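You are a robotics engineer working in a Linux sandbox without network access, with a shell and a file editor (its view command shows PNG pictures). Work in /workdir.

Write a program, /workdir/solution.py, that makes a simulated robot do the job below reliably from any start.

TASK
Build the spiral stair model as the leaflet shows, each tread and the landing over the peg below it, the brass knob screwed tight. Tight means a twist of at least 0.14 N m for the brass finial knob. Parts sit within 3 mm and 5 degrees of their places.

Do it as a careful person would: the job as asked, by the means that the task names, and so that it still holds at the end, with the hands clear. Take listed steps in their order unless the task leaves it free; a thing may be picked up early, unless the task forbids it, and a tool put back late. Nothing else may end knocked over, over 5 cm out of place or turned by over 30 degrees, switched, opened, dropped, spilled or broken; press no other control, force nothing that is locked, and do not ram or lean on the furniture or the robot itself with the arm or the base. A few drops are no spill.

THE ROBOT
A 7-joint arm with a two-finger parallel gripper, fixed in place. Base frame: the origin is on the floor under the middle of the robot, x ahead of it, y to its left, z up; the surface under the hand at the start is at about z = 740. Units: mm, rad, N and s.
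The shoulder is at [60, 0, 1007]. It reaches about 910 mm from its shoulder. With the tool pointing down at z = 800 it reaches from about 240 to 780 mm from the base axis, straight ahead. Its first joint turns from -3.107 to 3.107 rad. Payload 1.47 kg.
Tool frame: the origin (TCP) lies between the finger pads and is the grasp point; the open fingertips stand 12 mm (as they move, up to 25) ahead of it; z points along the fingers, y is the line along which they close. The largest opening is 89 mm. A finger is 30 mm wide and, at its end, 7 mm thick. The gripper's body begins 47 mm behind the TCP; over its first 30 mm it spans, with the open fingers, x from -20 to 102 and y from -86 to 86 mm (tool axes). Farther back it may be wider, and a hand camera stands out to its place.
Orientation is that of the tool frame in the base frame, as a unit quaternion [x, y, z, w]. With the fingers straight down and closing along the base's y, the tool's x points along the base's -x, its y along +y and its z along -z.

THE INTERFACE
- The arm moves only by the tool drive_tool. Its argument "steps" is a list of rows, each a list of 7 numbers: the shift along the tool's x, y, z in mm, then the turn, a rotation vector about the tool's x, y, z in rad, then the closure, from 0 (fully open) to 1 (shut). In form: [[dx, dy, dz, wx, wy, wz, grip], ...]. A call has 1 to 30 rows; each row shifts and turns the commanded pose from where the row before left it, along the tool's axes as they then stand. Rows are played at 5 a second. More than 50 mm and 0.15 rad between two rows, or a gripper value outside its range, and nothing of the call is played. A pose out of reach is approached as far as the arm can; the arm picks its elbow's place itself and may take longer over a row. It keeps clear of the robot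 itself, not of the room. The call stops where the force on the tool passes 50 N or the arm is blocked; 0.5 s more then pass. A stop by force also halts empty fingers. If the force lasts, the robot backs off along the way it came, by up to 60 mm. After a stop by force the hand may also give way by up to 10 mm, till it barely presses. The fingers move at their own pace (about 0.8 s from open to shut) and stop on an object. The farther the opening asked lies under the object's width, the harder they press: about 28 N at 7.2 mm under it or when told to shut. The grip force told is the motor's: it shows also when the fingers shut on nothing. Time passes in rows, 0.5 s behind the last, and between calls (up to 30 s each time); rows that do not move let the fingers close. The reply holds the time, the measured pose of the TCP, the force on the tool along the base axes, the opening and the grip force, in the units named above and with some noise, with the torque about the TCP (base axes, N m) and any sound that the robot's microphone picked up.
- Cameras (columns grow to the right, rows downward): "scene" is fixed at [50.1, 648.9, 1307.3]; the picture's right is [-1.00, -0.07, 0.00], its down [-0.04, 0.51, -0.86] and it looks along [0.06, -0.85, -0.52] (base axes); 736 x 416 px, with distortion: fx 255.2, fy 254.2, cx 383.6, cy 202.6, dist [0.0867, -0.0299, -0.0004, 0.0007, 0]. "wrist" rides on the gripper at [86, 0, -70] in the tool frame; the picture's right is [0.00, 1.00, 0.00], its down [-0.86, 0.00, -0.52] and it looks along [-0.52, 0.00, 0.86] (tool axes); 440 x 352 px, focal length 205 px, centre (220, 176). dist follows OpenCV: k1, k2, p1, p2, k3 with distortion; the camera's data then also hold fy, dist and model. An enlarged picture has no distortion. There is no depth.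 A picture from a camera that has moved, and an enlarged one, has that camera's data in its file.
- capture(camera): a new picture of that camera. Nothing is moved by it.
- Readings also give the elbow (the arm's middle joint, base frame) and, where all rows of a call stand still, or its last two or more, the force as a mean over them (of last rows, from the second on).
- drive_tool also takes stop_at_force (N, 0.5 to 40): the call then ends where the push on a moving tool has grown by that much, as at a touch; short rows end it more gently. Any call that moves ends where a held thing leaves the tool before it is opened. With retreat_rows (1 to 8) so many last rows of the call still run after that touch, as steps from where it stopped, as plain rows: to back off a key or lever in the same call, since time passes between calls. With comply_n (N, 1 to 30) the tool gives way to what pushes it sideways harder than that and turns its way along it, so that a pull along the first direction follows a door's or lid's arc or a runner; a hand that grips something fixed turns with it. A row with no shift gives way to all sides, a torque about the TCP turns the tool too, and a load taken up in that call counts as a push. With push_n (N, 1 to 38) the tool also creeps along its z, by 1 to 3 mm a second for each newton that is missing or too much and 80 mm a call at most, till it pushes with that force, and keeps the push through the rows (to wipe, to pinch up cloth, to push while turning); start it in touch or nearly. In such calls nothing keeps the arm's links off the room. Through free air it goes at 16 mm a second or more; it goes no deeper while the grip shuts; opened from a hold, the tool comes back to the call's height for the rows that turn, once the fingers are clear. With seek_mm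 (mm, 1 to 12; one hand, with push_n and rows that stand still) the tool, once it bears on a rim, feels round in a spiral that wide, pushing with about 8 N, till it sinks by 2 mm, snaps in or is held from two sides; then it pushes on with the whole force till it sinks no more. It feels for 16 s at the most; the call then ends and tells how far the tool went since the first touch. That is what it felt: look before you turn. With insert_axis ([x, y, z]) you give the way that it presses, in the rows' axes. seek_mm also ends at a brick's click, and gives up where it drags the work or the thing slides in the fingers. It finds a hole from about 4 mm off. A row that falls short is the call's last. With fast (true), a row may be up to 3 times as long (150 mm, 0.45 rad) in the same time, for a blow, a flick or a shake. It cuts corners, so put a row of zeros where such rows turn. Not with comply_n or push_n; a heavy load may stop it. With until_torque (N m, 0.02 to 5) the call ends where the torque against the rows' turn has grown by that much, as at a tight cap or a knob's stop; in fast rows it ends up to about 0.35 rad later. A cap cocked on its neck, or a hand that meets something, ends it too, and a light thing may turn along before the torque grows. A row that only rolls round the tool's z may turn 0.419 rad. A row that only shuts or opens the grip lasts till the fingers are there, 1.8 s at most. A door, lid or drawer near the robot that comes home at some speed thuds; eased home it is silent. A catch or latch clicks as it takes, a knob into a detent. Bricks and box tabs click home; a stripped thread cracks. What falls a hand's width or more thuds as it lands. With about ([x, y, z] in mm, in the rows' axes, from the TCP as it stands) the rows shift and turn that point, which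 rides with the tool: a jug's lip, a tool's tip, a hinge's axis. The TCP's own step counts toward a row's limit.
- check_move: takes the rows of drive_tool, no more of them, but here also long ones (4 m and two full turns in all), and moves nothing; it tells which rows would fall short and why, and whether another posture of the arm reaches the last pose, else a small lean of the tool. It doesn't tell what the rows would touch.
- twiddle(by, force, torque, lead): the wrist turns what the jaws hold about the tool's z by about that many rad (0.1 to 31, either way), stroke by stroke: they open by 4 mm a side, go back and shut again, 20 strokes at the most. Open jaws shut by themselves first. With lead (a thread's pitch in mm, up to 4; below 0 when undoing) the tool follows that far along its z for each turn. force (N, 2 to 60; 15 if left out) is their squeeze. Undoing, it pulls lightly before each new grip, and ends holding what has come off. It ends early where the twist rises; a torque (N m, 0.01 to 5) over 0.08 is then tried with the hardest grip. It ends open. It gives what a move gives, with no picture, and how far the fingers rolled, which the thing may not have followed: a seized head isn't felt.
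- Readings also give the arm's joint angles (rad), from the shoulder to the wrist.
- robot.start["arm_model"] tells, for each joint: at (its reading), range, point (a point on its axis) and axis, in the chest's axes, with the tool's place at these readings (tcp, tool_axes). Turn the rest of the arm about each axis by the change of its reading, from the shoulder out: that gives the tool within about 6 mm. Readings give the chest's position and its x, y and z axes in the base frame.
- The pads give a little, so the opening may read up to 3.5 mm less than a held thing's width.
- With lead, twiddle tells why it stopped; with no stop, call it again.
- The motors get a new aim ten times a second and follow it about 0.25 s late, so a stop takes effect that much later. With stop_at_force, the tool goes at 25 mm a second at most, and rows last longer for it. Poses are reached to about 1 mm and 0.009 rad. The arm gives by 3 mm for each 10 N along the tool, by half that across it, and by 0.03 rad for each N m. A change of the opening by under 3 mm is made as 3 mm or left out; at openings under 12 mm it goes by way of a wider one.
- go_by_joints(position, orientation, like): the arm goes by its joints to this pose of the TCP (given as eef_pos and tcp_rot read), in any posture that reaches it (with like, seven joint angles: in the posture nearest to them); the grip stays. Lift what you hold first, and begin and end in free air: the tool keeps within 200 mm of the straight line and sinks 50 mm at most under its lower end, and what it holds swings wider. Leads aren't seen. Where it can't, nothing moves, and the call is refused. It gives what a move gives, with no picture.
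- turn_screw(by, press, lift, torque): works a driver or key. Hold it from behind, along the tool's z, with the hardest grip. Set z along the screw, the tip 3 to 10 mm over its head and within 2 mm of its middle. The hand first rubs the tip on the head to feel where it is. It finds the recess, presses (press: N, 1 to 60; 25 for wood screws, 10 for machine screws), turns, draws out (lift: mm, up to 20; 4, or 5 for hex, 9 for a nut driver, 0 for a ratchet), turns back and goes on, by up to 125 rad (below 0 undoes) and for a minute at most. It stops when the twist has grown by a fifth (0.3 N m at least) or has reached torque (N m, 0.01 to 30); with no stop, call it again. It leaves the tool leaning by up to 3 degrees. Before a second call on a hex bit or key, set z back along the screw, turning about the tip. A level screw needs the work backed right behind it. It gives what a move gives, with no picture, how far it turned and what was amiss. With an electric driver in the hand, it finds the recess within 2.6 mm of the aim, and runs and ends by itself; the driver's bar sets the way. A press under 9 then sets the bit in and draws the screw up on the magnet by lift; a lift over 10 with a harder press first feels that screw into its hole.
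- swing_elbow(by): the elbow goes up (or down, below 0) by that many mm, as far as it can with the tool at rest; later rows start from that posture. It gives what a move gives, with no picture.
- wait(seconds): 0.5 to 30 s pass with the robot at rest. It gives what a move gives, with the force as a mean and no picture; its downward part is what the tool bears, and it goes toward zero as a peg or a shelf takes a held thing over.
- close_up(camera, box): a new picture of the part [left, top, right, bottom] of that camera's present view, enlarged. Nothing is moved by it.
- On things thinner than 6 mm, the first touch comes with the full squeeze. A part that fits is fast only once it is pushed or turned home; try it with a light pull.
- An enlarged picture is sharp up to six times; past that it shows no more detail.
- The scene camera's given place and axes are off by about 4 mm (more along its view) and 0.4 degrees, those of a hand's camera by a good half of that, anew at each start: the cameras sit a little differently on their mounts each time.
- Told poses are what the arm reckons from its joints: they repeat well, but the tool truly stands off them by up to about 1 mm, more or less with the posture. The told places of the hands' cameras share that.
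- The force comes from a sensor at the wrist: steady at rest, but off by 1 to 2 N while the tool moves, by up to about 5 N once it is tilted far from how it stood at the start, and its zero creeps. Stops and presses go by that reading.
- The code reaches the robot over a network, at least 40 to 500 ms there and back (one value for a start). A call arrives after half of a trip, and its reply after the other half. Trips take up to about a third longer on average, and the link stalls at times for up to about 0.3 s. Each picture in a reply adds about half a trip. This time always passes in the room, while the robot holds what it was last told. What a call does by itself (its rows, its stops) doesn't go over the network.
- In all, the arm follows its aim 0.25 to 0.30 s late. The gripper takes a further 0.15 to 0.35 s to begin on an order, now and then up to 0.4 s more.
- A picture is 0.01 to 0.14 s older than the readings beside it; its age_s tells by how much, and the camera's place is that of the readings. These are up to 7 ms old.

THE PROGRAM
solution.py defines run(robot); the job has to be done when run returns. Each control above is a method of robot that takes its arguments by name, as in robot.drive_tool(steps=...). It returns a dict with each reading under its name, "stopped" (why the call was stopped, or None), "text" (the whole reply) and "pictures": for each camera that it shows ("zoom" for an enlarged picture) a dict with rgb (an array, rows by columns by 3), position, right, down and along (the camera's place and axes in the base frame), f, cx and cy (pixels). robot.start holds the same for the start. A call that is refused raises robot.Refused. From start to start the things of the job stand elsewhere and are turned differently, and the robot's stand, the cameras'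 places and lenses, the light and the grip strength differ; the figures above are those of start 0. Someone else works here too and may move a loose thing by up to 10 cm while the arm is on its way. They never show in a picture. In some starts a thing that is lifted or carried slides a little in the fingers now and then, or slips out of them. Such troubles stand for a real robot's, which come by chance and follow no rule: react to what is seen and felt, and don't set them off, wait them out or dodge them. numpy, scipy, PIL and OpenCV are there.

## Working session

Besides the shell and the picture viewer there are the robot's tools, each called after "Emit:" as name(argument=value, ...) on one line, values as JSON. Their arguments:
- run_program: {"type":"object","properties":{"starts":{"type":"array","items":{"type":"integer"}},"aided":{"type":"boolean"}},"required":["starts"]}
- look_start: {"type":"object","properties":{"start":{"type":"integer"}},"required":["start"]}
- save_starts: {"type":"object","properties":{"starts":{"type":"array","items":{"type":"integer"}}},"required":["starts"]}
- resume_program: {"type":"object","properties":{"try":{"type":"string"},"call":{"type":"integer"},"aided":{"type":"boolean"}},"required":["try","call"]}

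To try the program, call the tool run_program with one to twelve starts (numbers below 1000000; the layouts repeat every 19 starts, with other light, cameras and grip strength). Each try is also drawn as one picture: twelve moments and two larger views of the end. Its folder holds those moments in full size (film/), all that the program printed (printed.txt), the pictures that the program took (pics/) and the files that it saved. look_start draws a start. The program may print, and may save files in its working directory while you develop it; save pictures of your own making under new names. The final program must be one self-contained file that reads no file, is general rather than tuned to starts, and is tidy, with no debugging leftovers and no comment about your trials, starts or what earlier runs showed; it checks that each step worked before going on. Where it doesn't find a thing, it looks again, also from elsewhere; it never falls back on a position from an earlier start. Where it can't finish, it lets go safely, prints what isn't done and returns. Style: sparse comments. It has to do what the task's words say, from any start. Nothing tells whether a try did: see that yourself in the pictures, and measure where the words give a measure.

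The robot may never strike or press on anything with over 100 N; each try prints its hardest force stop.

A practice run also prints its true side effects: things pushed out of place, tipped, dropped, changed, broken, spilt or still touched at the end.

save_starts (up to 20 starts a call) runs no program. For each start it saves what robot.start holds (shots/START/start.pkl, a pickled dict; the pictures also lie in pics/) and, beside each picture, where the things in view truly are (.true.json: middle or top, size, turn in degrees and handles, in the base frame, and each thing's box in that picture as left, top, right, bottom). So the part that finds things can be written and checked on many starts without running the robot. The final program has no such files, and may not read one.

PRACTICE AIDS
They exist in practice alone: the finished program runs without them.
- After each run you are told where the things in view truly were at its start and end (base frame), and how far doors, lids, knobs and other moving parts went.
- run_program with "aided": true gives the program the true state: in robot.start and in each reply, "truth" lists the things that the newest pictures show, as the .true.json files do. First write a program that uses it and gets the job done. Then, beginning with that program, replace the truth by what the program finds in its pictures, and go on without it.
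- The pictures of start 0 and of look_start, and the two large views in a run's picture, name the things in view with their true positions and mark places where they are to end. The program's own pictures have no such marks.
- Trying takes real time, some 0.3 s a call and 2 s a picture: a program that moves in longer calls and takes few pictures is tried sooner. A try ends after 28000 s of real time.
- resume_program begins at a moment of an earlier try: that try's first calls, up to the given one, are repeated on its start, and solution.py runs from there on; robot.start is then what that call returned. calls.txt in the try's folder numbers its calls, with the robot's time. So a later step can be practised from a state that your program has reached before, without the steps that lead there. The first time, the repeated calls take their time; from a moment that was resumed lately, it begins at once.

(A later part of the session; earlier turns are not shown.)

```bash
cd /workdir && cat dev/src/40_plan.py
```

```text
# ---- Planning

Q_LOW = np.array([-2.3, -0.8, -1.5, 0.6, -2.3, 0.1, -2.99])
Q_HIGH = np.array([2.3, 1.5, 1.5, 2.95, 2.3, 2.9, 2.99])
HOVER, OVER_POST, HIGHEST_DROP = 60, 22, 10
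OPENINGS, RELEASE, STEEPEST = (16, 7), 18, np.radians(58)
FIRST_TURN = 2.4
NO_NODE = -9999
LEVERS = np.array([800, 800, 450, 600, 300, 300, 120])


def usable(Q, slack=0.0):
    return Q[((Q > Q_LOW - slack) & (Q < Q_HIGH + slack)).all(1)]


def awkwardness(Q):
    return Q[:, 2] ** 2 + 0.1 * Q[:, 4] ** 2 + 0.1 * Q[:, 0] ** 2 + 10 * np.maximum(np.abs(Q[:, 6]) - 2.75, 0) ** 2


def postures(T):
    return usable(inverse(T[:3, 3], T[:3, :3], np.arange(Q_LOW[6], Q_HIGH[6], 0.025)))


def tool_pose(q):
    return frame(*forward(q)[2])


def follow(q, poses, slack=0.0):
    """The postures that take the tool through the poses with the least motion, or None."""
    path = [q]
    for T in poses:
        for _ in range(6):
            P, R = forward(q + np.vstack([np.zeros(7), 1e-5 * np.eye(7)]))[2]
            errors = np.hstack([T[:3, 3] - P, 150 * np.cross(R, T[:3, :3], axis=-2).sum(-1)])
            if np.abs(errors[0]).max() < 0.3:
                break
            J = (errors[0] - errors[1:]).T / 1e-5
            q = q + J.T @ np.linalg.solve(J @ J.T, errors[0])
        else:
            return None
        path.append(q)
    return np.array(path) if len(usable(np.array(path), slack)) == len(path) else None


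def padded(points, radius):
    return np.column_stack([points, np.broadcast_to(radius, len(points))])


class Space:
    """The room as the robot has to mind it, for one opening of the fingers and one load."""
    dead_ends = []  # postures that the arm could not get to

    def __init__(self, obstacles, opening, held=None):
        self.obstacles, self.hand, self.held = obstacles, hand_boxes(opening), held

    def hand_gap(self, origins, axes):
        least = gap(origins, axes, self.hand, self.obstacles)
        if self.held:
            load = np.array([[0, 0, 0, *self.held.kind.half, 0]])
            least = np.minimum(least, gap(origins + axes @ self.held.middle, axes @ self.held.pose[:3, :3], load, self.obstacles))
        return least

    def arm_gap(self, Q):
        fore, wrist, _ = forward(Q)
        return np.minimum(gap(*fore, FOREARM_BOXES, self.obstacles),
                          gap(*wrist, WRIST_BOXES, self.obstacles))

    def gaps(self, Q):
        return np.minimum(self.arm_gap(Q), self.hand_gap(*forward(Q)[2]))

    def posture(self, poses, margin=8, elbow_slack=0.0):
        """A posture at the first pose from which the tool can go through the others, or None."""
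        poses = np.array(poses)
        Q = postures(poses[-1])
        if not len(Q) or any(self.hand_gap(T[:, :3, 3], T[:, :3, :3]).min() < 0 for T in (poses[-1:], poses[:-1]) if len(T)):
            return None
        room = self.arm_gap(Q)
        Q, room = Q[room > margin], room[room > margin]
        for q in Q[np.argsort(awkwardness(Q) + 0.03 * (30 - room))][:20:4]:
            path = follow(q, poses[-2::-1], elbow_slack * np.eye(7)[2])
            if path is not None and self.arm_gap(path).min() > margin and all(np.abs(path[-1] - end).max() > 0.3 for end in self.dead_ends):
                return path[-1]
        return None

    def passable(self, q, poses):
        path = follow(q, poses, 0.08)
        return path is not None and self.gaps(path[1:]).min() > -1

    def route(self, start, goal):
        """Postures to pass on a free way from start to goal, or None."""
        ends, chance = np.array([start, goal]), np.random.default_rng(0)
        end_gaps, end_places = self.gaps(ends), forward(ends)[2][0]

        def free(Q, most):
            away = np.linalg.norm(forward(Q)[2][0][:, None] - end_places, axis=-1)
            wanted = np.minimum((end_gaps + most / 160 * away).min(1), most) - 2
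            return all((self.gaps(Q[k:k + 8]) > wanted[k:k + 8]).all() for k in range(0, len(Q), 8))

        for count, most in ((0, 24), (25, 24), (25, 15), (50, 9)):
            nodes = np.array([start, goal, *(q for end in ends for q in detours(end, count, chance) if free(q[None], most))])
            lengths = np.linalg.norm(LEVERS * (nodes[:, None] - nodes), axis=-1)
            costs, checked = lengths + 80, set()
            for _ in range(150):
                way, before = [0], dijkstra(costs, indices=1, return_predecessors=True)[1]
                while way[-1] not in (1, NO_NODE):
                    way.append(before[way[-1]])
                if way[-1] == NO_NODE:
                    break
                for i, j in sorted(set(zip(way, way[1:])) - checked, key=lambda edge: lengths[edge]):
                    if not free(np.linspace(nodes[i], nodes[j], 3 + int(lengths[i, j] / min(most, 22))), most):
                        costs[i, j] = costs[j, i] = np.inf
                        break
                    checked.add((i, j))
                else:
                    return [q for i, j in zip(way, way[1:]) for q in legs(nodes[i], nodes[j])]
        return None


def detours(q, count, chance):
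    """Postures above q: some nearer to the robot, some to the camera's side, and so many more by chance."""
    T = tool_pose(q)
    inward, aside = (unit(v * [1, 1, 0]) for v in (SHOULDER - T[:3, 3], T[:3, 0]))
    rises = sorted({50, max(980 - T[2, 3], 50), max(1075 - T[2, 3], 50)})
    poses = [shifted(T, pull + [0, 0, rise]) for rise in rises for pull in (0 * inward, 80 * inward, 200 * inward, 60 * aside)]
    poses += [shifted(T, chance.uniform((-160, -160, 0), (120, 160, rises[-1] + 60)))
              @ twist([0, 0, 0, *chance.normal(0, (0.15, 0.15, 0.5))]) for _ in range(count)]
    for Q in map(postures, poses):
        if len(Q):
            yield Q[np.argmin(dot(Q - q, Q - q))]


def legs(a, b):
    """Splits a move by the joints so that the tool keeps near a straight line in each part."""
    P = forward(np.linspace(a, b, 9))[2][0]
    off = np.linalg.norm(P - np.linspace(P[0], P[-1], 9), axis=1).max()
    if off < 130 and P[:, 2].min() > min(P[0, 2], P[-1, 2]) - 30:
        return [b]
    return legs(a, (a + b) / 2) + legs((a + b) / 2, b)


def straight(a, b, step, angle_step=0.1):
    """Poses on the straight way from a to b, without a."""
    shift, turning = b[:3, 3] - a[:3, 3], rotvec(inv(a) @ b)
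    n = int(max(np.linalg.norm(shift) / step, np.linalg.norm(turning) / angle_step)) + 1
    return [shifted(a, k / n * shift) @ twist([0, 0, 0, *k / n * turning]) for k in range(1, n + 1)]


def raised(T, by):
    return shifted(T, (0, 0, by))


def down_to(T, height):
    """The way down to T, as steep as it can be between the planes of the fingers."""
    above = shifted(T, height * unit(Z - T[2, 1] * T[:3, 1]))
    return [above, *straight(above, T, 12)]


def grasp(kind, along, facing, lean):
    """Tool pose in a part's frame, with the pads' lower corners just above the part's bottom."""
    corner = 15 * np.cos(lean) * np.clip(lean / 0.8, -1, 1)
    tips = frame((0, 0, kind.grip_height + 15 * abs(np.sin(lean)))) @ hand_at((-corner, 0, 0), 0, lean)
    place = turn('z', facing) @ frame((along, 0, 0)) if kind.round else flat(along, kind.middle[1], 0, facing)
    return place @ tips @ frame((0, 0, -fingertip(kind.width)))


def fitting_grasps(kind, leans=(8, 5, 12, 16)):
    """Grasps in which a part can go onto the post: the hand has to stay beside it, the camera outside."""
    if kind.round:
        return [grasp(kind, 0, facing, 0) for facing in np.radians(np.arange(0, 360, 20))]
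    return [grasp(kind, 68, 0, lean) for lean in np.radians(leans)]


def moving_grasps(kind):
    leans = np.radians([0, -15, 15, -28, -38, -47])
    if kind.round:
        return [grasp(kind, along, facing, lean) for lean in leans for along in (0, -7, 7)
                for facing in np.radians(np.arange(0, 360, 20))]
    return [grasp(kind, along, facing, lean) for lean in leans
            for along in ((33, 50, 16, 66, 4) if kind is TREAD else (48, 34, 64)) for facing in (0, np.pi)]


def rests(kind, G):
    """Costs and poses, over the origin, in which a part held in grasp G can be put on the table."""
    for regrasps, up, leeway in kind.stances(G[:3, 1]):
        for tilt in range(-leeway, leeway + 1, 10):
            T = onto(Rotation.from_rotvec(np.radians(tilt) * G[:3, 1]).apply(up), Z)
            if abs(up @ G[:3, 1]) < 0.3 and (T @ G)[2, 2] < -np.cos(STEEPEST):
                middle = apply(T, kind.middle)
                yield 100 * regrasps + abs(tilt), shifted(T, (*-middle[:2], TABLE - apply(T, kind.vertices)[:, 2].min()))


def over_table(T, width):
    """How far the hand is above the table, as it holds or is about to hold something so wide."""
    boxes = np.vstack([hand_boxes(width), finger_boxes(width + OPENINGS[-1])])
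    return (apply(T, boxes[:, :3])[:, 2] - boxes[:, 3:6] @ np.abs(T[2, :3])).min() - TABLE


def within(boxes, points, xs, y, zs):
    """How many of the padded points lie in the boxes, with the tool on a grid of places; all in the tool's axes."""
    off, size = points[:, None, :3] - boxes[:, :3], boxes[:, 3:6] + points[:, None, 3:]
    near = np.abs(off[..., 1] - y) < size[..., 1]
    across, along = (np.abs(off[near][:, i, None] - at) < size[near][:, i, None] for i, at in ((0, xs), (2, zs)))
    return (across.T.astype(np.float32) @ along).ravel()


def righting_grasps(part, obstacles):
    """Costs and grasps for a part that lies anyhow; the cheapest let it be put down the nearest to upright."""
    kind, up, options = part.kind, part.pose[2, :3], []
    around, peg = apply(inv(part.pose), obstacles[:, :3]), kind.points[kind.points[:, 2] > kind.height]
    for closing, lean in itertools.product(kind.closings(up), np.radians(np.arange(-55, 56, 10))):
        if abs(closing @ up) > 0.72:
            continue
        over, width = unit(up - (up @ closing) * closing), kind.width_along(closing)
        G = frame(R=np.stack([np.cross(closing, over), closing, over], 1)) @ hand_at((0, 0, 0), 0, lean)
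        R, tip = G[:3, :3], fingertip(width)
        bearing = kind.bearing(closing) @ R
        low, high = bearing.min(0) - tip * Z, bearing.max(0) - tip * Z
        grid = np.arange(low[0] - 12, high[0] + 13, 2), low[1], np.arange(low[2], high[2] + 7)
        places = np.array(list(itertools.product(*map(np.atleast_1d, grid))))
        contact = within(np.array([box((-14, 14), (-1, 1), (tip - 22.5, tip - 0.5))]), padded(bearing, 0), *grid)
        blocked = (within(hand_boxes(width + OPENINGS[-1]), padded(around @ R, obstacles[:, 3] + 1), *grid)
                   + within(finger_boxes(width), padded(peg @ R, 2.5), *grid))
        places, contact = (values[(contact >= 16) & (blocked == 0)] for values in (places, contact))
        costs = np.maximum(50 - contact, 0) + 0.1 * np.linalg.norm((low + high) / 2 - places, axis=1) + 8 * abs(lean)
        origins = places @ R.T
        room = over_table(part.pose @ G, width) + origins @ up
        for cost, rest in rests(kind, G):
            drop = np.maximum(1.5 - over_table(rest @ G, width) - origins @ rest[2, :3], 0)
            total = np.where((room > 1) & (drop < HIGHEST_DROP - 2), cost + costs + 2 * drop + 3 * np.maximum(2.5 - room, 0), np.inf)
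            if np.isfinite(total).any():
                options.append((total.min(), shifted(G, origins[total.argmin()])))
    return sorted(options, key=lambda option: option[0])


def pressing_poses(part):
    """Tool poses with the shut fingertips just over the top of a flat part or, if it has tumbled, just past its ridge."""
    kind, spots = part.kind, []
    for x in (58, 14, 70) if kind is TREAD else (48, 66, 14):
        corners = apply(part.pose, list(itertools.product([x], (-14, kind.width - 14 if x > 20 else 14), (0, kind.height))))
        spots.append(corners[corners[:, 2] > corners[:, 2].max() - 1.5].mean(0) + 4 * Z)
    leans, past = (np.radians([0, -20, -35, -45, -52]), 0) if part.upright else (np.radians([-35, -45, -52]), 10)
    return [hand_at(apply(flat(*spot, yaw), past * X), yaw, lean) @ frame((-15 * np.sign(lean), 0, -fingertip(0)))
            for lean in leans for spot in spots for yaw in yaw_of(part.pose) + np.radians(np.arange(0, 360, 30))]


def pinching_poses(part):
    """Tool poses and openings with the fingers on both sides of a round part, however it lies."""
    for G in moving_grasps(KNOB):
        T = flat(*part.middle[:2], TABLE, 0) @ G
        yield T, 2 * np.abs(apply(inv(T), part.points)[:, 1]).max() + OPENINGS[-1]


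def pushing_poses(part, shift):
    """Tool poses and openings with both fingertips low behind a part that is to be pushed by the shift."""
    back = -unit(shift)
    opening = max(np.ptp(part.points @ np.cross(Z, back)) / 2 - 7, 0)
    for facing, lean in np.radians([(0, 0), (180, 0), (0, -20), (180, 20), (0, -35), (0, -45), (0, -52)]):
        tips = (*part.middle[:2], part.points[:, 2].min() + 4 + 15 * abs(np.sin(lean)))
        T = hand_at(tips, np.arctan2(back[1], back[0]) + facing, lean) @ frame((0, 0, -fingertip(opening)))
        ways = np.array([shifted(T, away * back) for away in range(110, 0, -2)])
        free = gap(ways[:, :3, 3], ways[:, :3, :3], hand_boxes(opening), padded(part.points, 2)) > 2
        yield ways[free.argmin() - 1], opening


LUGS = np.array([(r * np.cos(a), r * np.sin(a), 8 - BASE_HEIGHT) for side in np.radians([54, 234])
                 for r in (82, 88, 94, 100) for a in side + np.arange(-12, 13, 4) / r])
BASE_POINTS = np.vstack([
    padded(np.vstack([at_height(ring(r, int(1.5 * r)), 0) for r in np.arange(BASE_RADIUS, 10, -9)]), 1.5),
    padded(LUGS, 1.5), padded([(0, 0, z) for z in np.arange(POST_HEIGHT - 4, 0, -5)], POST_RADIUS + 3)])


class Scene:
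    """What is known of the table and the things on it."""

    def __init__(self, camera):
        self.grid = Grid((170, 1000), (-820, 920))
        self.camera = padded(camera + 40 * np.array(list(itertools.product((-1, 0, 1), repeat=3))), 20)
        unknown = itertools.product(range(380, 900, 25), range(-600, 760, 25), [TABLE + 280])
        self.room = np.vstack([self.camera, padded(list(unknown), 5)])
        self.base, self.margin, self.loose, self.built = None, None, [], 0

    def set_open_table(self, mask):
        """Whatever ends the open table may lean over its far side as the leaflet does."""
        self.margin = Grid.CELL * cv2.distanceTransform(np.pad(mask, 1).astype(np.uint8), cv2.DIST_L2, 3)[1:-1, 1:-1]
        last = np.where(mask.any(0), len(mask) - mask[::-1].argmax(0), 0)
        last = -cv2.dilate(-last[None].astype(np.float32), np.ones((1, 25)))[0]
        feet = [self.grid.place(row, column) for column, row in enumerate(last)]
        tiers = [(run, 3, 6) for run in range(0, 30, 3)] + [(run, 9, 12) for run in range(35, 830, 10)]
        slope = [(x + run, y, TABLE + min(1.75 * run, 270), radius)
                 for run, spacing, radius in tiers for x, y in feet[::spacing] if x + run < 1000]
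        self.room = np.vstack([self.camera, *slope])

    def on_open_table(self, points, margin):
        return self.margin[self.grid.cells(points)] > margin

    def seat(self, k):
        """Where the k-th part belongs."""
        return self.base @ flat(0, 0, sum(kind.height for kind in ORDER[:k]), min(k, 12) * STEP_ANGLE - SET_BACK[k])

    def lacking(self):
        """The kinds of which fewer parts have been seen than are still needed."""
        return {kind for kind in ORDER if sum(part.kind is kind for part in self.loose) < ORDER[self.built:].count(kind)}

    def from_post(self, part):
        return np.linalg.norm(part.middle[:2] - self.base[:2, 3])

    def bodies(self, like=None):
        """What is built so far, as convex bodies: all of it, or what may be taken for a part of one kind."""
        fixed = [(KNOB, cylinder(6, 0, POST_HEIGHT + 3)), (SLEEVE, cylinder(BASE_RADIUS, -BASE_HEIGHT, 0)),
                 (SLEEVE, np.vstack([1.05 * LUGS, LUGS - 8 * Z])), (LANDING, 1.05 * at_height(MARK, 0))]
        return ([apply(self.base, P) for kind, P in fixed if like in (None, kind)]
                + [Part(kind, self.seat(k)).hull for k, kind in enumerate(ORDER[:self.built]) if like in (None, kind)])

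    def obstacles(self, without=None, built=None, round_stair=1):
        clouds = [self.room] + [padded(part.points, 2) for part in self.loose if part is not without]
        if self.base is not None:
            clouds.append(np.column_stack([apply(self.base, BASE_POINTS[:, :3]), BASE_POINTS[:, 3]]))
            clouds += [padded(apply(self.seat(k), ORDER[k].points), round_stair) for k in range(built or self.built)]
        return np.vstack(clouds)

    def pick_plan(self, part, grasps, built=None, without=None):
        """The first grasp that the arm can come down to, with the opening and the posture above it."""
        obstacles = self.obstacles(without, built, round_stair=9 if part.upright else 3)
        for margin, slack, G in itertools.product((16, 7), OPENINGS, grasps):
            opening = part.kind.width_along(G[:3, 1]) + slack
            q = Space(obstacles + [0, 0, 0, 2 * (slack > OPENINGS[-1])], opening).posture(down_to(part.pose @ G, HOVER), margin)
            if q is not None:
                return G, opening, q
        return None

    def righting_plan(self, part, regrasps=2):
        """A pick plan for a tumbled part after which at most so many regrasps are needed, or None."""
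        near = self.obstacles(round_stair=3)
        options = righting_grasps(part, near[np.linalg.norm(near[:, :3] - part.middle, axis=1) < 260])
        plans = (self.pick_plan(part, [G for cost, G in options if cost // 100 == n][:30]) for n in range(regrasps + 1))
        return next(filter(None, plans), None)

    def viewpoints(self, place, count=4):
        """Postures from which the hand's camera has a free sight of a place, from well-spread directions."""
        obstacles, options, chosen = self.obstacles(), [], []
        space, tree = Space(obstacles, OPEN), cKDTree(obstacles[:, :3])
        for lean, yaw in itertools.product((0.45, 0.15, -0.3, -0.85), np.radians(np.arange(0, 360, 30))):
            T = hand_at((0, 0, 0), yaw, lean)
            sight = (T @ CAMERA)[:3, :3] @ unit(np.array([0, -0.27, 1]))
            T = shifted(T, place - 250 * sight - (T @ CAMERA)[:3, 3])
            q = space.posture([T], 20) if space.hand_gap(T[None, :3, 3], T[None, :3, :3])[0] > 20 else None
            if q is not None:
                options.append((sight, q, min(tree.query(place - np.arange(50, 250, 10)[:, None] * sight)[0].min() / 30, 1)))
        for _ in range(min(count, len(options))):
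            chosen.append(max(options, key=lambda o: (0.1 + o[2]) * min([np.linalg.norm(o[0] - c[0]) for c in chosen] or [-o[0][2]])))
        return sorted((q for _, q, _ in chosen), key=lambda q: q[6])

    def tip_height(self, k):
        return self.base[2, 3] + POST_HEIGHT - self.seat(k)[2, 3]

    def on_post(self, k, height, swivel):
        """The k-th part so high over its seat. It is swivelled at the top and turns back on the way down."""
        share = 1 if ORDER[k].round else np.interp(height, (20, self.tip_height(k) - 18), (0, 1))
        return self.seat(k) @ flat(0, 0, height, share * swivel)

    def fitting_plan(self, k, G):
        """The swivel and the posture above the post from which the k-th part can be lowered in grasp G."""
        space = Space(self.obstacles(round_stair=0.2), ORDER[k].width + 8)
        heights = np.linspace(self.tip_height(k) + OVER_POST, 0, 22)
        if ORDER[k].round:
            swivels = np.radians([90, -90, 60, -60, 120, -120, 30, -30, 0, 150, -150]) - yaw_of(self.seat(k))
        else:
            swivels = np.radians([0, 15, -15, 30, -30, 50, -50])
        turns = np.linspace(0, -FIRST_TURN, 9)[1:] if ORDER[k] is KNOB else []
        for (margin, elbow_slack), swivel in itertools.product(((14, 0.2), (5, 0.2), (5, 0.7)), swivels):
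            poses = [self.on_post(k, h, swivel) for h in heights] + [self.on_post(k, 0, swivel + yaw) for yaw in turns]
            q = space.posture([T @ G for T in poses], margin, elbow_slack)
            if q is not None:
                return swivel, q
        return None

    def crowding(self, k):
        """The loose parts that leave the fingers too little room at the k-th seat."""
        T = (self.seat(k) @ fitting_grasps(ORDER[k])[0])[None]
        hand = hand_boxes(ORDER[k].width + 8)
        return [part for part in self.loose if gap(T[:, :3, 3], T[:, :3, :3], hand, padded(part.points, 2))[0] < 4]

    def parking(self, part, G):
        """A free place within easy reach for a part held in grasp G: the part there, the tool pose and the posture above."""
        kind, width = part.kind, part.kind.width_along(G[:3, 1])
        spots = self.grid.at(0)[::12, ::12].reshape(-1, 3)
        radius = np.linalg.norm((spots - SHOULDER)[:, :2], axis=1)
        spots = spots[self.on_open_table(spots, 70) & (radius > 330) & (radius < 640)
                      & (np.linalg.norm(spots[:, :2] - self.base[:2, 3], axis=1) > 180)]
        others = np.vstack([self.room[:, :3], *(other.points for other in self.loose)])
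        room = cKDTree(others).query(spots + TABLE * Z)[0] - kind.half[0]
        space = Space(self.obstacles(), width + RELEASE)
        for cost, rest in sorted(rests(kind, G), key=lambda option: option[0]):
            drop = max(1.5 - over_table(rest @ G, width), 0)
            if drop > HIGHEST_DROP:
                continue
            wanted, facing = (35 if cost < 100 else 60), angle_about((rest @ G)[:3, 1], (part.pose @ G)[:3, 1], Z)
            options = [(abs(np.linalg.norm((spot - part.middle)[:2]) - 110) + 60 * abs(yaw) + 10 * max(wanted - free, 0),
                        *spot, facing + yaw)
                       for spot, free in zip(spots, room) if free > 20 for yaw in np.radians(np.arange(-135, 181, 45))]
            if cost >= 100:
                resting = Part(kind, rest)
                grasps = [G for then, G in righting_grasps(resting, padded(resting.points, 2)) if then < cost // 100 * 100][:6]
            for _, *place in sorted(options)[:400]:
                parked = Part(kind, settled(kind, flat(*place) @ rest), sure=cost == 0 and drop < 3)
                T = raised(flat(*place) @ rest @ G, drop)
                q = space.posture(down_to(T, HOVER), 16)
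                if q is not None and (self.pick_plan(parked, grasps) if cost >= 100 else
                                      cost > 0 or self.pick_plan(parked, fitting_grasps(kind)[:6], len(ORDER) - 2)):
                    return parked, T, q
        return None

    def drags(self, part):
        """Shifts over the table that bring a part nearer or give the fingers room, the best first."""
        obstacles = self.obstacles(without=part)
        tree = cKDTree(obstacles[obstacles[:, 2] < TABLE + 30, :2])

        def room(shift):
            return tree.query((part.points + shift)[:, :2])[0].min()

        def cost(shift):
            radius = np.linalg.norm((part.middle + shift - SHOULDER)[:2])
            behind = part.middle + shift - self.base[:3, 3]
            shade = max(120 - abs(np.cross(unit((self.base[:3, 3] - SHOULDER) * [1, 1, 0]), behind)[2]), 0) * (behind[0] > 0)
            too_far = max(radius - (680 if part.upright else 540), 0)
            return too_far + 4 * max(24 - room(shift), 0) + 0.8 * shade + 0.1 * np.linalg.norm(shift)

        options, least_room = [], min(room(0) + 0.5, 7)
        least_margin = min(self.margin[self.grid.cells(part.points)].min() - 1, 20)
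        for direction in at_height(ring(1, 24), 0):
            for length in range(10, 241, 10):
                shift = length * direction
                if room(shift) < least_room or not self.on_open_table(part.points + shift, least_margin).all():
                    break
                options.append(shift)
        return [shift for shift in sorted(options, key=cost) if cost(shift) < cost(np.zeros(3)) - 8]

    def ways_to_slide(self, part, shifts):
        """Shifts with the tool's pose, its opening and how it takes the part along."""
        obstacles = self.obstacles(round_stair=9)

        def reachable(T, opening):
            return Space(obstacles, opening).posture(down_to(T, HOVER), 7) is not None

        if shifts and part.kind.round:
            pinches = itertools.islice((pinch for pinch in pinching_poses(part) if reachable(*pinch)), 10)
            yield from ((shift, *pinch, 'pinch') for shift, pinch in itertools.product(shifts, pinches))
        if not part.upright:
            yield from ((shift, *push, 'push') for shift in shifts for push in pushing_poses(part, shift) if reachable(*push))
        if shifts and not part.kind.round:
            poses = itertools.islice((T for T in pressing_poses(part) if reachable(T, 0)), 25)
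            yield from ((shift, T, 0, 'press') for shift, T in itertools.product(shifts, poses)
                        if part.upright or unit(shift) @ unit(T[:3, 2] * [1, 1, 0]) < -0.5)

    def drag_plan(self, part, urgent):
        """For sliding a part to a better place: the shift, how it is taken along and a pick plan; or None."""
        others, shifts = self.obstacles(without=part), self.drags(part)
        if not part.upright:
            grasps = [G for _, G in righting_grasps(part, padded(part.points, 2))[:30:3]]
            helpful = [shift for shift in shifts[:48:4] if self.pick_plan(part.shifted(shift), grasps, without=part)]
            shifts = helpful[:6] + shifts[::3] * urgent
        for shift, T, opening, how in self.ways_to_slide(part, shifts[:12]):
            end = shifted(T, shift)
            q = Space(others, opening).posture([*down_to(T, HOVER), *straight(T, end, 15), *down_to(end, HOVER)[::-1]])
            if q is not None:
                return shift, how, (inv(part.pose) @ T, opening, q)
        return None
```

Emit:
run_program(starts=[118,119,120,121,122,123,124,125,126,127,128,129])

```text
start 118: the program ran to its end; ended at 1327 s after 624 calls; force stops 0; side effects: none; picture: runs/054_start118/film.png
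truly, at the start (base frame, mm): stair tread middle [423.0, 624.0, 751.0], turned 27.0 degrees; stair tread middle [756.0, -27.0, 751.0], turned -150.0 degrees; stair tread middle [383.0, 456.0, 751.0], turned 14.0 degrees; stair tread middle [741.0, -122.0, 751.0], turned 24.0 degrees; stair tread middle [512.0, 426.0, 751.0], turned 12.0 degrees; stair tread middle [487.0, 120.0, 751.0], turned 16.0 degrees; stair tread middle [436.0, 195.0, 751.0], turned -19.0 degrees; stair tread middle [554.0, -100.0, 751.0], turned -88.0 degrees; stair tread middle [441.0, 293.0, 751.0], turned 151.0 degrees; stair tread middle [586.0, 3.0, 751.0], turned 147.0 degrees; stair tread middle [683.0, 324.0, 751.0], turned 128.0 degrees; stair tread middle [423.0, 18.0, 751.0], turned 58.0 degrees; stair landing middle [794.0, 165.0, 747.0], turned -61.0 degrees; newel sleeve middle [709.0, 211.0, 754.0], turned -109.0 degrees; brass finial knob middle [693.0, 446.0, 750.0], turned -143.0 degrees
truly, at the end (base frame, mm): stair tread middle [622.0, 171.0, 929.0], turned -60.0 degrees; stair tread middle [575.0, 186.0, 869.0], turned -156.0 degrees; stair tread middle [595.0, 168.0, 899.0], turned -107.0 degrees; stair tread middle [609.0, 167.0, 914.0], turned -83.0 degrees; stair tread middle [575.0, 214.0, 839.0], turned 155.0 degrees; stair tread middle [632.0, 219.0, 765.0], turned 35.0 degrees; stair tread middle [610.0, 233.0, 795.0], turned 82.0 degrees; stair tread middle [583.0, 175.0, 884.0], turned -132.0 degrees; stair tread middle [596.0, 231.0, 810.0], turned 107.0 degrees; stair tread middle [584.0, 225.0, 824.0], turned 131.0 degrees; stair tread middle [622.0, 228.0, 780.0], turned 59.0 degrees; stair tread middle [572.0, 200.0, 854.0], turned 179.0 degrees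; stair landing middle [640.0, 190.0, 941.0], turned -37.0 degrees; newel sleeve middle [605.0, 200.0, 963.0], turned -52.0 degrees; brass finial knob middle [605.0, 200.0, 988.0], turned -53.0 degrees
Setback: the tread slipped out of the fingers.
The stair is built and its knob is tight.

start 119: the program ran to its end; ended at 1290 s after 648 calls; force stops 0; side effects: none; picture: runs/054_start119/film.png
truly, at the start (base frame, mm): stair tread middle [621.0, 360.0, 751.0], turned -8.0 degrees; stair tread middle [553.0, -219.0, 751.0], turned -48.0 degrees; stair tread middle [384.0, 114.0, 751.0], turned 9.0 degrees; stair tread middle [413.0, -7.0, 751.0], turned 82.0 degrees; stair tread middle [758.0, 338.0, 751.0], turned 114.0 degrees; stair tread middle [517.0, -299.0, 751.0], turned 178.0 degrees; stair tread middle [504.0, 435.0, 751.0], turned -2.0 degrees; stair tread middle [740.0, -172.0, 751.0], turned 144.0 degrees; stair tread middle [401.0, 361.0, 751.0], turned -24.0 degrees; stair tread middle [728.0, 156.0, 751.0], turned -103.0 degrees; stair tread middle [636.0, 203.0, 751.0], turned -50.0 degrees; stair tread middle [740.0, -19.0, 751.0], turned 59.0 degrees; stair landing middle [578.0, -83.0, 747.0], turned -108.0 degrees; newel sleeve middle [739.0, 469.0, 754.0], turned 1.0 degrees; brass finial knob middle [474.0, 116.0, 750.0], turned 74.0 degrees
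truly, at the end (base frame, mm): stair tread middle [575.0, 113.0, 839.0], turned 156.0 degrees; stair tread middle [583.0, 75.0, 884.0], turned -131.0 degrees; stair tread middle [572.0, 99.0, 854.0], turned -179.0 degrees; stair tread middle [583.0, 124.0, 824.0], turned 132.0 degrees; stair tread middle [595.0, 131.0, 809.0], turned 108.0 degrees; stair tread middle [622.0, 71.0, 929.0], turned -60.0 degrees; stair tread middle [609.0, 67.0, 914.0], turned -83.0 degrees; stair tread middle [575.0, 86.0, 869.0], turned -156.0 degrees; stair tread middle [595.0, 69.0, 899.0], turned -107.0 degrees; stair tread middle [632.0, 119.0, 765.0], turned 35.0 degrees; stair tread middle [609.0, 133.0, 795.0], turned 83.0 degrees; stair tread middle [622.0, 128.0, 780.0], turned 59.0 degrees; stair landing middle [639.0, 91.0, 941.0], turned -36.0 degrees; newel sleeve middle [605.0, 100.0, 963.0], turned 77.0 degrees; brass finial knob middle [605.0, 100.0, 988.0], turned 167.0 degrees
Setback: the fingertips did not find the tread.
The stair is built and its knob is tight.

start 120: the program ran to its end; ended at 1321 s after 642 calls; force stops 0; side effects: none; picture: runs/054_start120/film.png
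truly, at the start (base frame, mm): stair tread middle [462.0, 55.0, 751.0], turned 105.0 degrees; stair tread middle [541.0, -232.0, 751.0], turned -166.0 degrees; stair tread middle [413.0, 257.0, 751.0], turned 179.0 degrees; stair tread middle [667.0, -259.0, 751.0], turned 165.0 degrees; stair tread middle [561.0, 332.0, 751.0], turned 121.0 degrees; stair tread middle [772.0, -374.0, 751.0], turned 160.0 degrees; stair tread middle [703.0, 53.0, 751.0], turned 165.0 degrees; stair tread middle [446.0, -77.0, 751.0], turned 49.0 degrees; stair tread middle [747.0, -108.0, 751.0], turned 125.0 degrees; stair tread middle [617.0, -353.0, 751.0], turned -102.0 degrees; stair tread middle [524.0, 212.0, 751.0], turned 114.0 degrees; stair tread middle [419.0, -381.0, 751.0], turned 119.0 degrees; stair landing middle [850.0, -185.0, 747.0], turned -110.0 degrees; newel sleeve middle [749.0, 304.0, 754.0], turned 143.0 degrees; brass finial knob middle [682.0, 397.0, 750.0], turned 81.0 degrees
truly, at the end (base frame, mm): stair tread middle [595.0, -19.0, 810.0], turned 108.0 degrees; stair tread middle [583.0, -26.0, 824.0], turned 132.0 degrees; stair tread middle [583.0, -75.0, 884.0], turned -131.0 degrees; stair tread middle [575.0, -37.0, 839.0], turned 156.0 degrees; stair tread middle [622.0, -79.0, 929.0], turned -59.0 degrees; stair tread middle [596.0, -82.0, 899.0], turned -106.0 degrees; stair tread middle [632.0, -31.0, 765.0], turned 35.0 degrees; stair tread middle [609.0, -17.0, 795.0], turned 83.0 degrees; stair tread middle [622.0, -22.0, 780.0], turned 59.0 degrees; stair tread middle [575.0, -64.0, 869.0], turned -155.0 degrees; stair tread middle [572.0, -51.0, 854.0], turned -180.0 degrees; stair tread middle [609.0, -83.0, 914.0], turned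 -83.0 degrees; stair landing middle [639.0, -59.0, 941.0], turned -36.0 degrees; newel sleeve middle [605.0, -50.0, 963.0], turned -136.0 degrees; brass finial knob middle [605.0, -50.0, 988.0], turned -179.0 degrees
The stair is built and its knob is tight.

start 121: the program ran to its end; ended at 1443 s after 670 calls; force stops 0; side effects: none; picture: runs/054_start121/film.png
truly, at the start (base frame, mm): stair tread middle [732.0, 284.0, 751.0], turned -164.0 degrees; stair tread middle [482.0, 34.0, 751.0], turned -168.0 degrees; stair tread middle [504.0, 191.0, 751.0], turned 135.0 degrees; stair tread middle [549.0, -366.0, 751.0], turned 109.0 degrees; stair tread middle [569.0, 335.0, 751.0], turned 0.0 degrees; stair tread middle [573.0, -155.0, 751.0], turned -177.0 degrees; stair tread middle [617.0, 185.0, 751.0], turned -22.0 degrees; stair tread middle [354.0, -240.0, 751.0], turned -162.0 degrees; stair tread middle [402.0, 291.0, 751.0], turned 74.0 degrees; stair tread middle [758.0, -83.0, 751.0], turned 13.0 degrees; stair tread middle [756.0, 121.0, 751.0], turned 67.0 degrees; stair tread middle [413.0, -63.0, 751.0], turned -80.0 degrees; stair landing middle [869.0, -173.0, 747.0], turned 170.0 degrees; newel sleeve middle [664.0, 113.0, 754.0], turned -141.0 degrees; brass finial knob middle [661.0, 400.0, 750.0], turned 56.0 degrees
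truly, at the end (base frame, mm): stair tread middle [575.0, -14.0, 869.0], turned -156.0 degrees; stair tread middle [632.0, 19.0, 765.0], turned 35.0 degrees; stair tread middle [583.0, 24.0, 824.0], turned 132.0 degrees; stair tread middle [622.0, -29.0, 929.0], turned -60.0 degrees; stair tread middle [583.0, -25.0, 884.0], turned -132.0 degrees; stair tread middle [622.0, 28.0, 780.0], turned 59.0 degrees; stair tread middle [609.0, 32.0, 795.0], turned 83.0 degrees; stair tread middle [595.0, -32.0, 899.0], turned -108.0 degrees; stair tread middle [609.0, -33.0, 914.0], turned -84.0 degrees; stair tread middle [572.0, -1.0, 854.0], turned 180.0 degrees; stair tread middle [575.0, 13.0, 839.0], turned 155.0 degrees; stair tread middle [595.0, 31.0, 810.0], turned 107.0 degrees; stair landing middle [639.0, -9.0, 941.0], turned -36.0 degrees; newel sleeve middle [605.0, 0.0, 963.0], turned -114.0 degrees; brass finial knob middle [605.0, 0.0, 988.0], turned 157.0 degrees
Setback: the tread slipped out of the fingers.
Setback: the tread slipped out of the fingers.
Setback: the tread slipped out of the fingers.
Setback: the tread slipped out of the fingers.
Setback: the tread slipped out of the fingers.
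The stair is built and its knob is tight.

start 122: the program ran to its end; ended at 1175 s after 673 calls; force stops 0; side effects: none; picture: runs/054_start122/film.png
truly, at the start (base frame, mm): stair tread middle [578.0, 68.0, 751.0], turned 79.0 degrees; stair tread middle [686.0, -456.0, 751.0], turned -98.0 degrees; stair tread middle [542.0, 256.0, 751.0], turned -143.0 degrees; stair tread middle [336.0, -308.0, 751.0], turned 30.0 degrees; stair tread middle [675.0, 194.0, 751.0], turned -73.0 degrees; stair tread middle [584.0, -224.0, 751.0], turned -76.0 degrees; stair tread middle [496.0, 147.0, 751.0], turned -110.0 degrees; stair tread middle [837.0, -112.0, 751.0], turned 57.0 degrees; stair tread middle [702.0, 92.0, 751.0], turned 32.0 degrees; stair tread middle [742.0, -2.0, 751.0], turned 176.0 degrees; stair tread middle [791.0, 306.0, 751.0], turned -53.0 degrees; stair tread middle [477.0, -236.0, 751.0], turned 111.0 degrees; stair landing middle [680.0, -205.0, 747.0], turned -56.0 degrees; newel sleeve middle [787.0, 178.0, 754.0], turned -21.0 degrees; brass finial knob middle [512.0, -144.0, 750.0], turned -48.0 degrees
truly, at the end (base frame, mm): stair tread middle [632.0, -31.0, 765.0], turned 35.0 degrees; stair tread middle [595.0, -82.0, 899.0], turned -108.0 degrees; stair tread middle [583.0, -75.0, 884.0], turned -132.0 degrees; stair tread middle [621.0, -79.0, 929.0], turned -60.0 degrees; stair tread middle [575.0, -64.0, 869.0], turned -156.0 degrees; stair tread middle [595.0, -19.0, 810.0], turned 107.0 degrees; stair tread middle [575.0, -37.0, 839.0], turned 156.0 degrees; stair tread middle [622.0, -22.0, 780.0], turned 59.0 degrees; stair tread middle [609.0, -17.0, 795.0], turned 84.0 degrees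; stair tread middle [583.0, -26.0, 824.0], turned 132.0 degrees; stair tread middle [609.0, -83.0, 914.0], turned -84.0 degrees; stair tread middle [572.0, -50.0, 854.0], turned 179.0 degrees; stair landing middle [639.0, -60.0, 941.0], turned -37.0 degrees; newel sleeve middle [605.0, -50.0, 963.0], turned 51.0 degrees; brass finial knob middle [605.0, -50.0, 988.0], turned 8.0 degrees
Setback: the tread slipped out of the fingers.
Setback: the tread is no longer where it was.
Setback: the tread slipped out of the fingers.
The stair is built and its knob is tight.

start 123: the program ran to its end; ended at 1110 s after 632 calls; force stops 0; side effects: none; picture: runs/054_start123/film.png
truly, at the start (base frame, mm): stair tread middle [454.0, 34.0, 751.0], turned -148.0 degrees; stair tread middle [444.0, 183.0, 751.0], turned 111.0 degrees; stair tread middle [382.0, 336.0, 751.0], turned 61.0 degrees; stair tread middle [374.0, -49.0, 751.0], turned 86.0 degrees; stair tread middle [562.0, 240.0, 751.0], turned 84.0 degrees; stair tread middle [670.0, -93.0, 751.0], turned -178.0 degrees; stair tread middle [536.0, 354.0, 751.0], turned 48.0 degrees; stair tread middle [823.0, -96.0, 751.0], turned 142.0 degrees; stair tread middle [737.0, 283.0, 751.0], turned 154.0 degrees; stair tread middle [780.0, 57.0, 751.0], turned 90.0 degrees; stair tread middle [676.0, 181.0, 751.0], turned 104.0 degrees; stair tread middle [487.0, -157.0, 751.0], turned -84.0 degrees; stair landing middle [686.0, 25.0, 747.0], turned -141.0 degrees; newel sleeve middle [745.0, 138.0, 754.0], turned 90.0 degrees; brass finial knob middle [684.0, 401.0, 750.0], turned 60.0 degrees
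truly, at the end (base frame, mm): stair tread middle [609.0, 132.0, 795.0], turned 83.0 degrees; stair tread middle [595.0, 131.0, 810.0], turned 107.0 degrees; stair tread middle [622.0, 71.0, 929.0], turned -60.0 degrees; stair tread middle [575.0, 86.0, 869.0], turned -156.0 degrees; stair tread middle [622.0, 128.0, 780.0], turned 59.0 degrees; stair tread middle [583.0, 124.0, 824.0], turned 132.0 degrees; stair tread middle [572.0, 99.0, 854.0], turned 180.0 degrees; stair tread middle [595.0, 68.0, 899.0], turned -107.0 degrees; stair tread middle [575.0, 113.0, 839.0], turned 156.0 degrees; stair tread middle [609.0, 67.0, 914.0], turned -84.0 degrees; stair tread middle [632.0, 119.0, 765.0], turned 35.0 degrees; stair tread middle [583.0, 75.0, 884.0], turned -132.0 degrees; stair landing middle [640.0, 91.0, 941.0], turned -37.0 degrees; newel sleeve middle [605.0, 100.0, 963.0], turned 123.0 degrees; brass finial knob middle [605.0, 100.0, 988.0], turned 153.0 degrees
Setback: the landing slipped out of the fingers.
Setback: the landing slipped out of the fingers.
The stair is built and its knob is tight.

start 124: the program ran to its end; ended at 1457 s after 718 calls; force stops 0; side effects: none; picture: runs/054_start124/film.png
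truly, at the start (base frame, mm): stair tread middle [418.0, 67.0, 751.0], turned 150.0 degrees; stair tread middle [412.0, -200.0, 751.0], turned 10.0 degrees; stair tread middle [504.0, 350.0, 751.0], turned -13.0 degrees; stair tread middle [618.0, -81.0, 751.0], turned 85.0 degrees; stair tread middle [766.0, 346.0, 751.0], turned 89.0 degrees; stair tread middle [429.0, -39.0, 751.0], turned 165.0 degrees; stair tread middle [517.0, 245.0, 751.0], turned -61.0 degrees; stair tread middle [727.0, 201.0, 751.0], turned 80.0 degrees; stair tread middle [630.0, 294.0, 751.0], turned -161.0 degrees; stair tread middle [625.0, -199.0, 751.0], turned -120.0 degrees; stair tread middle [683.0, 475.0, 751.0], turned 130.0 degrees; stair tread middle [745.0, -59.0, 751.0], turned 156.0 degrees; stair landing middle [549.0, -70.0, 747.0], turned 91.0 degrees; newel sleeve middle [697.0, 72.0, 754.0], turned -36.0 degrees; brass finial knob middle [581.0, 545.0, 750.0], turned 103.0 degrees
truly, at the end (base frame, mm): stair tread middle [610.0, 132.0, 795.0], turned 82.0 degrees; stair tread middle [622.0, 71.0, 929.0], turned -60.0 degrees; stair tread middle [583.0, 75.0, 884.0], turned -132.0 degrees; stair tread middle [623.0, 128.0, 780.0], turned 58.0 degrees; stair tread middle [595.0, 68.0, 899.0], turned -108.0 degrees; stair tread middle [575.0, 86.0, 869.0], turned -156.0 degrees; stair tread middle [632.0, 119.0, 765.0], turned 35.0 degrees; stair tread middle [596.0, 131.0, 810.0], turned 107.0 degrees; stair tread middle [584.0, 124.0, 824.0], turned 131.0 degrees; stair tread middle [609.0, 67.0, 914.0], turned -84.0 degrees; stair tread middle [575.0, 113.0, 839.0], turned 155.0 degrees; stair tread middle [572.0, 100.0, 854.0], turned 179.0 degrees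; stair landing middle [640.0, 91.0, 941.0], turned -36.0 degrees; newel sleeve middle [605.0, 100.0, 963.0], turned 38.0 degrees; brass finial knob middle [605.0, 100.0, 988.0], turned 97.0 degrees
Setback: the knob slipped out of the fingers.
Setback: the knob slipped out of the fingers.
The stair is built and its knob is tight.

start 125: the program ran to its end; ended at 1045 s after 613 calls; force stops 0; side effects: none; picture: runs/054_start125/film.png
truly, at the start (base frame, mm): stair tread middle [471.0, 61.0, 751.0], turned 10.0 degrees; stair tread middle [525.0, -233.0, 751.0], turned 18.0 degrees; stair tread middle [513.0, 220.0, 751.0], turned 111.0 degrees; stair tread middle [352.0, -33.0, 751.0], turned 46.0 degrees; stair tread middle [775.0, 362.0, 751.0], turned -145.0 degrees; stair tread middle [661.0, -328.0, 751.0], turned -1.0 degrees; stair tread middle [726.0, 55.0, 751.0], turned 68.0 degrees; stair tread middle [528.0, -384.0, 751.0], turned -83.0 degrees; stair tread middle [481.0, 121.0, 751.0], turned -168.0 degrees; stair tread middle [481.0, -83.0, 751.0], turned -14.0 degrees; stair tread middle [382.0, 186.0, 751.0], turned 81.0 degrees; stair tread middle [698.0, -128.0, 751.0], turned 97.0 degrees; stair landing middle [797.0, -118.0, 747.0], turned 57.0 degrees; newel sleeve middle [618.0, 368.0, 754.0], turned -89.0 degrees; brass finial knob middle [592.0, 250.0, 750.0], turned 76.0 degrees
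truly, at the end (base frame, mm): stair tread middle [622.0, 79.0, 780.0], turned 60.0 degrees; stair tread middle [575.0, 36.0, 869.0], turned -156.0 degrees; stair tread middle [595.0, 81.0, 810.0], turned 109.0 degrees; stair tread middle [572.0, 49.0, 854.0], turned -180.0 degrees; stair tread middle [596.0, 18.0, 899.0], turned -106.0 degrees; stair tread middle [610.0, 17.0, 914.0], turned -82.0 degrees; stair tread middle [632.0, 69.0, 765.0], turned 35.0 degrees; stair tread middle [622.0, 21.0, 929.0], turned -59.0 degrees; stair tread middle [583.0, 25.0, 884.0], turned -131.0 degrees; stair tread middle [609.0, 83.0, 795.0], turned 84.0 degrees; stair tread middle [575.0, 63.0, 839.0], turned 156.0 degrees; stair tread middle [583.0, 74.0, 824.0], turned 133.0 degrees; stair landing middle [640.0, 41.0, 941.0], turned -36.0 degrees; newel sleeve middle [605.0, 50.0, 963.0], turned -10.0 degrees; brass finial knob middle [605.0, 50.0, 988.0], turned -179.0 degrees
The stair is built and its knob is tight.

start 126: the program ran to its end; ended at 1132 s after 648 calls; force stops 0; side effects: none; picture: runs/054_start126/film.png
truly, at the start (base frame, mm): stair tread middle [809.0, 63.0, 751.0], turned -33.0 degrees; stair tread middle [490.0, -140.0, 751.0], turned -7.0 degrees; stair tread middle [395.0, 95.0, 751.0], turned -2.0 degrees; stair tread middle [508.0, 60.0, 751.0], turned 117.0 degrees; stair tread middle [764.0, 174.0, 751.0], turned 9.0 degrees; stair tread middle [824.0, -126.0, 751.0], turned -72.0 degrees; stair tread middle [613.0, 402.0, 751.0], turned -164.0 degrees; stair tread middle [410.0, -53.0, 751.0], turned 135.0 degrees; stair tread middle [657.0, 279.0, 751.0], turned 173.0 degrees; stair tread middle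 [693.0, -38.0, 751.0], turned 11.0 degrees; stair tread middle [421.0, 374.0, 751.0], turned 29.0 degrees; stair tread middle [659.0, -171.0, 751.0], turned 151.0 degrees; stair landing middle [469.0, -232.0, 747.0], turned 172.0 degrees; newel sleeve middle [663.0, 192.0, 754.0], turned -38.0 degrees; brass finial knob middle [744.0, 232.0, 750.0], turned 7.0 degrees
truly, at the end (base frame, mm): stair tread middle [609.0, 67.0, 914.0], turned -84.0 degrees; stair tread middle [572.0, 100.0, 854.0], turned 180.0 degrees; stair tread middle [583.0, 124.0, 824.0], turned 132.0 degrees; stair tread middle [632.0, 119.0, 765.0], turned 35.0 degrees; stair tread middle [595.0, 131.0, 809.0], turned 108.0 degrees; stair tread middle [622.0, 71.0, 929.0], turned -60.0 degrees; stair tread middle [583.0, 75.0, 884.0], turned -132.0 degrees; stair tread middle [575.0, 113.0, 839.0], turned 155.0 degrees; stair tread middle [609.0, 133.0, 795.0], turned 83.0 degrees; stair tread middle [622.0, 128.0, 780.0], turned 59.0 degrees; stair tread middle [595.0, 68.0, 899.0], turned -108.0 degrees; stair tread middle [575.0, 86.0, 869.0], turned -157.0 degrees; stair landing middle [639.0, 90.0, 941.0], turned -37.0 degrees; newel sleeve middle [605.0, 100.0, 963.0], turned -59.0 degrees; brass finial knob middle [605.0, 100.0, 988.0], turned 96.0 degrees
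Setback: the tread slipped out of the fingers.
The stair is built and its knob is tight.

start 127: the program ran to its end; ended at 1166 s after 635 calls; force stops 0; side effects: none; picture: runs/054_start127/film.png
truly, at the start (base frame, mm): stair tread middle [780.0, 105.0, 751.0], turned -99.0 degrees; stair tread middle [798.0, -243.0, 751.0], turned -134.0 degrees; stair tread middle [717.0, 9.0, 751.0], turned 16.0 degrees; stair tread middle [493.0, -120.0, 751.0], turned 176.0 degrees; stair tread middle [472.0, 7.0, 751.0], turned -76.0 degrees; stair tread middle [876.0, -111.0, 751.0], turned 48.0 degrees; stair tread middle [401.0, 334.0, 751.0], turned 38.0 degrees; stair tread middle [572.0, -222.0, 751.0], turned 155.0 degrees; stair tread middle [562.0, 229.0, 751.0], turned 16.0 degrees; stair tread middle [447.0, -397.0, 751.0], turned 67.0 degrees; stair tread middle [643.0, 398.0, 751.0], turned -141.0 degrees; stair tread middle [577.0, -321.0, 751.0], turned 55.0 degrees; stair landing middle [725.0, -133.0, 747.0], turned -7.0 degrees; newel sleeve middle [646.0, 135.0, 754.0], turned 90.0 degrees; brass finial knob middle [764.0, 251.0, 750.0], turned -66.0 degrees
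truly, at the end (base frame, mm): stair tread middle [575.0, -37.0, 839.0], turned 156.0 degrees; stair tread middle [583.0, -75.0, 884.0], turned -132.0 degrees; stair tread middle [632.0, -31.0, 765.0], turned 35.0 degrees; stair tread middle [622.0, -22.0, 780.0], turned 59.0 degrees; stair tread middle [583.0, -26.0, 824.0], turned 131.0 degrees; stair tread middle [609.0, -18.0, 795.0], turned 83.0 degrees; stair tread middle [609.0, -83.0, 914.0], turned -83.0 degrees; stair tread middle [595.0, -19.0, 809.0], turned 108.0 degrees; stair tread middle [575.0, -64.0, 869.0], turned -156.0 degrees; stair tread middle [595.0, -82.0, 899.0], turned -107.0 degrees; stair tread middle [622.0, -79.0, 929.0], turned -60.0 degrees; stair tread middle [572.0, -51.0, 854.0], turned 180.0 degrees; stair landing middle [639.0, -60.0, 941.0], turned -37.0 degrees; newel sleeve middle [605.0, -50.0, 963.0], turned 167.0 degrees; brass finial knob middle [605.0, -50.0, 988.0], turned 33.0 degrees
Setback: the tread is no longer where it was.
Setback: the tread is no longer where it was.
The stair is built and its knob is tight.

start 128: the program ran to its end; ended at 1323 s after 682 calls; force stops 0; side effects: none; picture: runs/054_start128/film.png
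truly, at the start (base frame, mm): stair tread middle [468.0, 117.0, 751.0], turned -96.0 degrees; stair tread middle [723.0, 117.0, 751.0], turned 44.0 degrees; stair tread middle [501.0, 232.0, 751.0], turned -6.0 degrees; stair tread middle [353.0, -206.0, 751.0], turned -46.0 degrees; stair tread middle [593.0, 452.0, 751.0], turned 32.0 degrees; stair tread middle [720.0, -116.0, 751.0], turned 84.0 degrees; stair tread middle [677.0, 275.0, 751.0], turned -138.0 degrees; stair tread middle [348.0, -33.0, 751.0], turned -129.0 degrees; stair tread middle [745.0, 511.0, 751.0], turned 102.0 degrees; stair tread middle [497.0, -29.0, 751.0], turned 3.0 degrees; stair tread middle [581.0, 348.0, 751.0], turned -63.0 degrees; stair tread middle [605.0, -92.0, 751.0], turned -57.0 degrees; stair landing middle [758.0, 7.0, 747.0], turned 160.0 degrees; newel sleeve middle [591.0, 609.0, 754.0], turned -25.0 degrees; brass finial knob middle [468.0, 393.0, 750.0], turned -123.0 degrees
truly, at the end (base frame, mm): stair tread middle [632.0, 169.0, 765.0], turned 35.0 degrees; stair tread middle [572.0, 150.0, 854.0], turned 179.0 degrees; stair tread middle [609.0, 183.0, 795.0], turned 83.0 degrees; stair tread middle [622.0, 121.0, 929.0], turned -59.0 degrees; stair tread middle [609.0, 117.0, 914.0], turned -83.0 degrees; stair tread middle [575.0, 136.0, 869.0], turned -156.0 degrees; stair tread middle [575.0, 163.0, 839.0], turned 155.0 degrees; stair tread middle [595.0, 118.0, 899.0], turned -108.0 degrees; stair tread middle [583.0, 125.0, 884.0], turned -132.0 degrees; stair tread middle [595.0, 181.0, 810.0], turned 108.0 degrees; stair tread middle [622.0, 178.0, 780.0], turned 59.0 degrees; stair tread middle [583.0, 174.0, 824.0], turned 132.0 degrees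; stair landing middle [640.0, 141.0, 941.0], turned -36.0 degrees; newel sleeve middle [605.0, 150.0, 963.0], turned 49.0 degrees; brass finial knob middle [605.0, 150.0, 988.0], turned -24.0 degrees
Setback: the way down to the tread is not free.
The stair is built and its knob is tight.

start 129: the program ran to its end; ended at 1159 s after 614 calls; force stops 0; side effects: none; picture: runs/054_start129/film.png
truly, at the start (base frame, mm): stair tread middle [409.0, 122.0, 751.0], turned 65.0 degrees; stair tread middle [722.0, -37.0, 751.0], turned 64.0 degrees; stair tread middle [698.0, 464.0, 751.0], turned 69.0 degrees; stair tread middle [353.0, 10.0, 751.0], turned -90.0 degrees; stair tread middle [517.0, 269.0, 751.0], turned 176.0 degrees; stair tread middle [502.0, 74.0, 751.0], turned 115.0 degrees; stair tread middle [417.0, 547.0, 751.0], turned 94.0 degrees; stair tread middle [463.0, -83.0, 751.0], turned -63.0 degrees; stair tread middle [715.0, 270.0, 751.0], turned -24.0 degrees; stair tread middle [764.0, 171.0, 751.0], turned -144.0 degrees; stair tread middle [547.0, 382.0, 751.0], turned 134.0 degrees; stair tread middle [675.0, -229.0, 751.0], turned 75.0 degrees; stair landing middle [882.0, -3.0, 747.0], turned 34.0 degrees; newel sleeve middle [655.0, 378.0, 754.0], turned 155.0 degrees; brass finial knob middle [776.0, 474.0, 750.0], turned -93.0 degrees
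truly, at the end (base frame, mm): stair tread middle [595.0, 181.0, 810.0], turned 108.0 degrees; stair tread middle [583.0, 174.0, 824.0], turned 131.0 degrees; stair tread middle [572.0, 150.0, 854.0], turned 179.0 degrees; stair tread middle [595.0, 118.0, 899.0], turned -108.0 degrees; stair tread middle [622.0, 178.0, 780.0], turned 59.0 degrees; stair tread middle [632.0, 169.0, 765.0], turned 35.0 degrees; stair tread middle [622.0, 121.0, 929.0], turned -60.0 degrees; stair tread middle [575.0, 136.0, 869.0], turned -156.0 degrees; stair tread middle [583.0, 125.0, 884.0], turned -133.0 degrees; stair tread middle [609.0, 182.0, 795.0], turned 84.0 degrees; stair tread middle [575.0, 163.0, 839.0], turned 155.0 degrees; stair tread middle [609.0, 117.0, 914.0], turned -84.0 degrees; stair landing middle [640.0, 140.0, 941.0], turned -37.0 degrees; newel sleeve middle [605.0, 150.0, 963.0], turned -131.0 degrees; brass finial knob middle [605.0, 150.0, 988.0], turned 4.0 degrees; leaflet middle [946.0, 291.0, 873.0], turned -96.0 degrees
The stair is built and its knob is tight.
```

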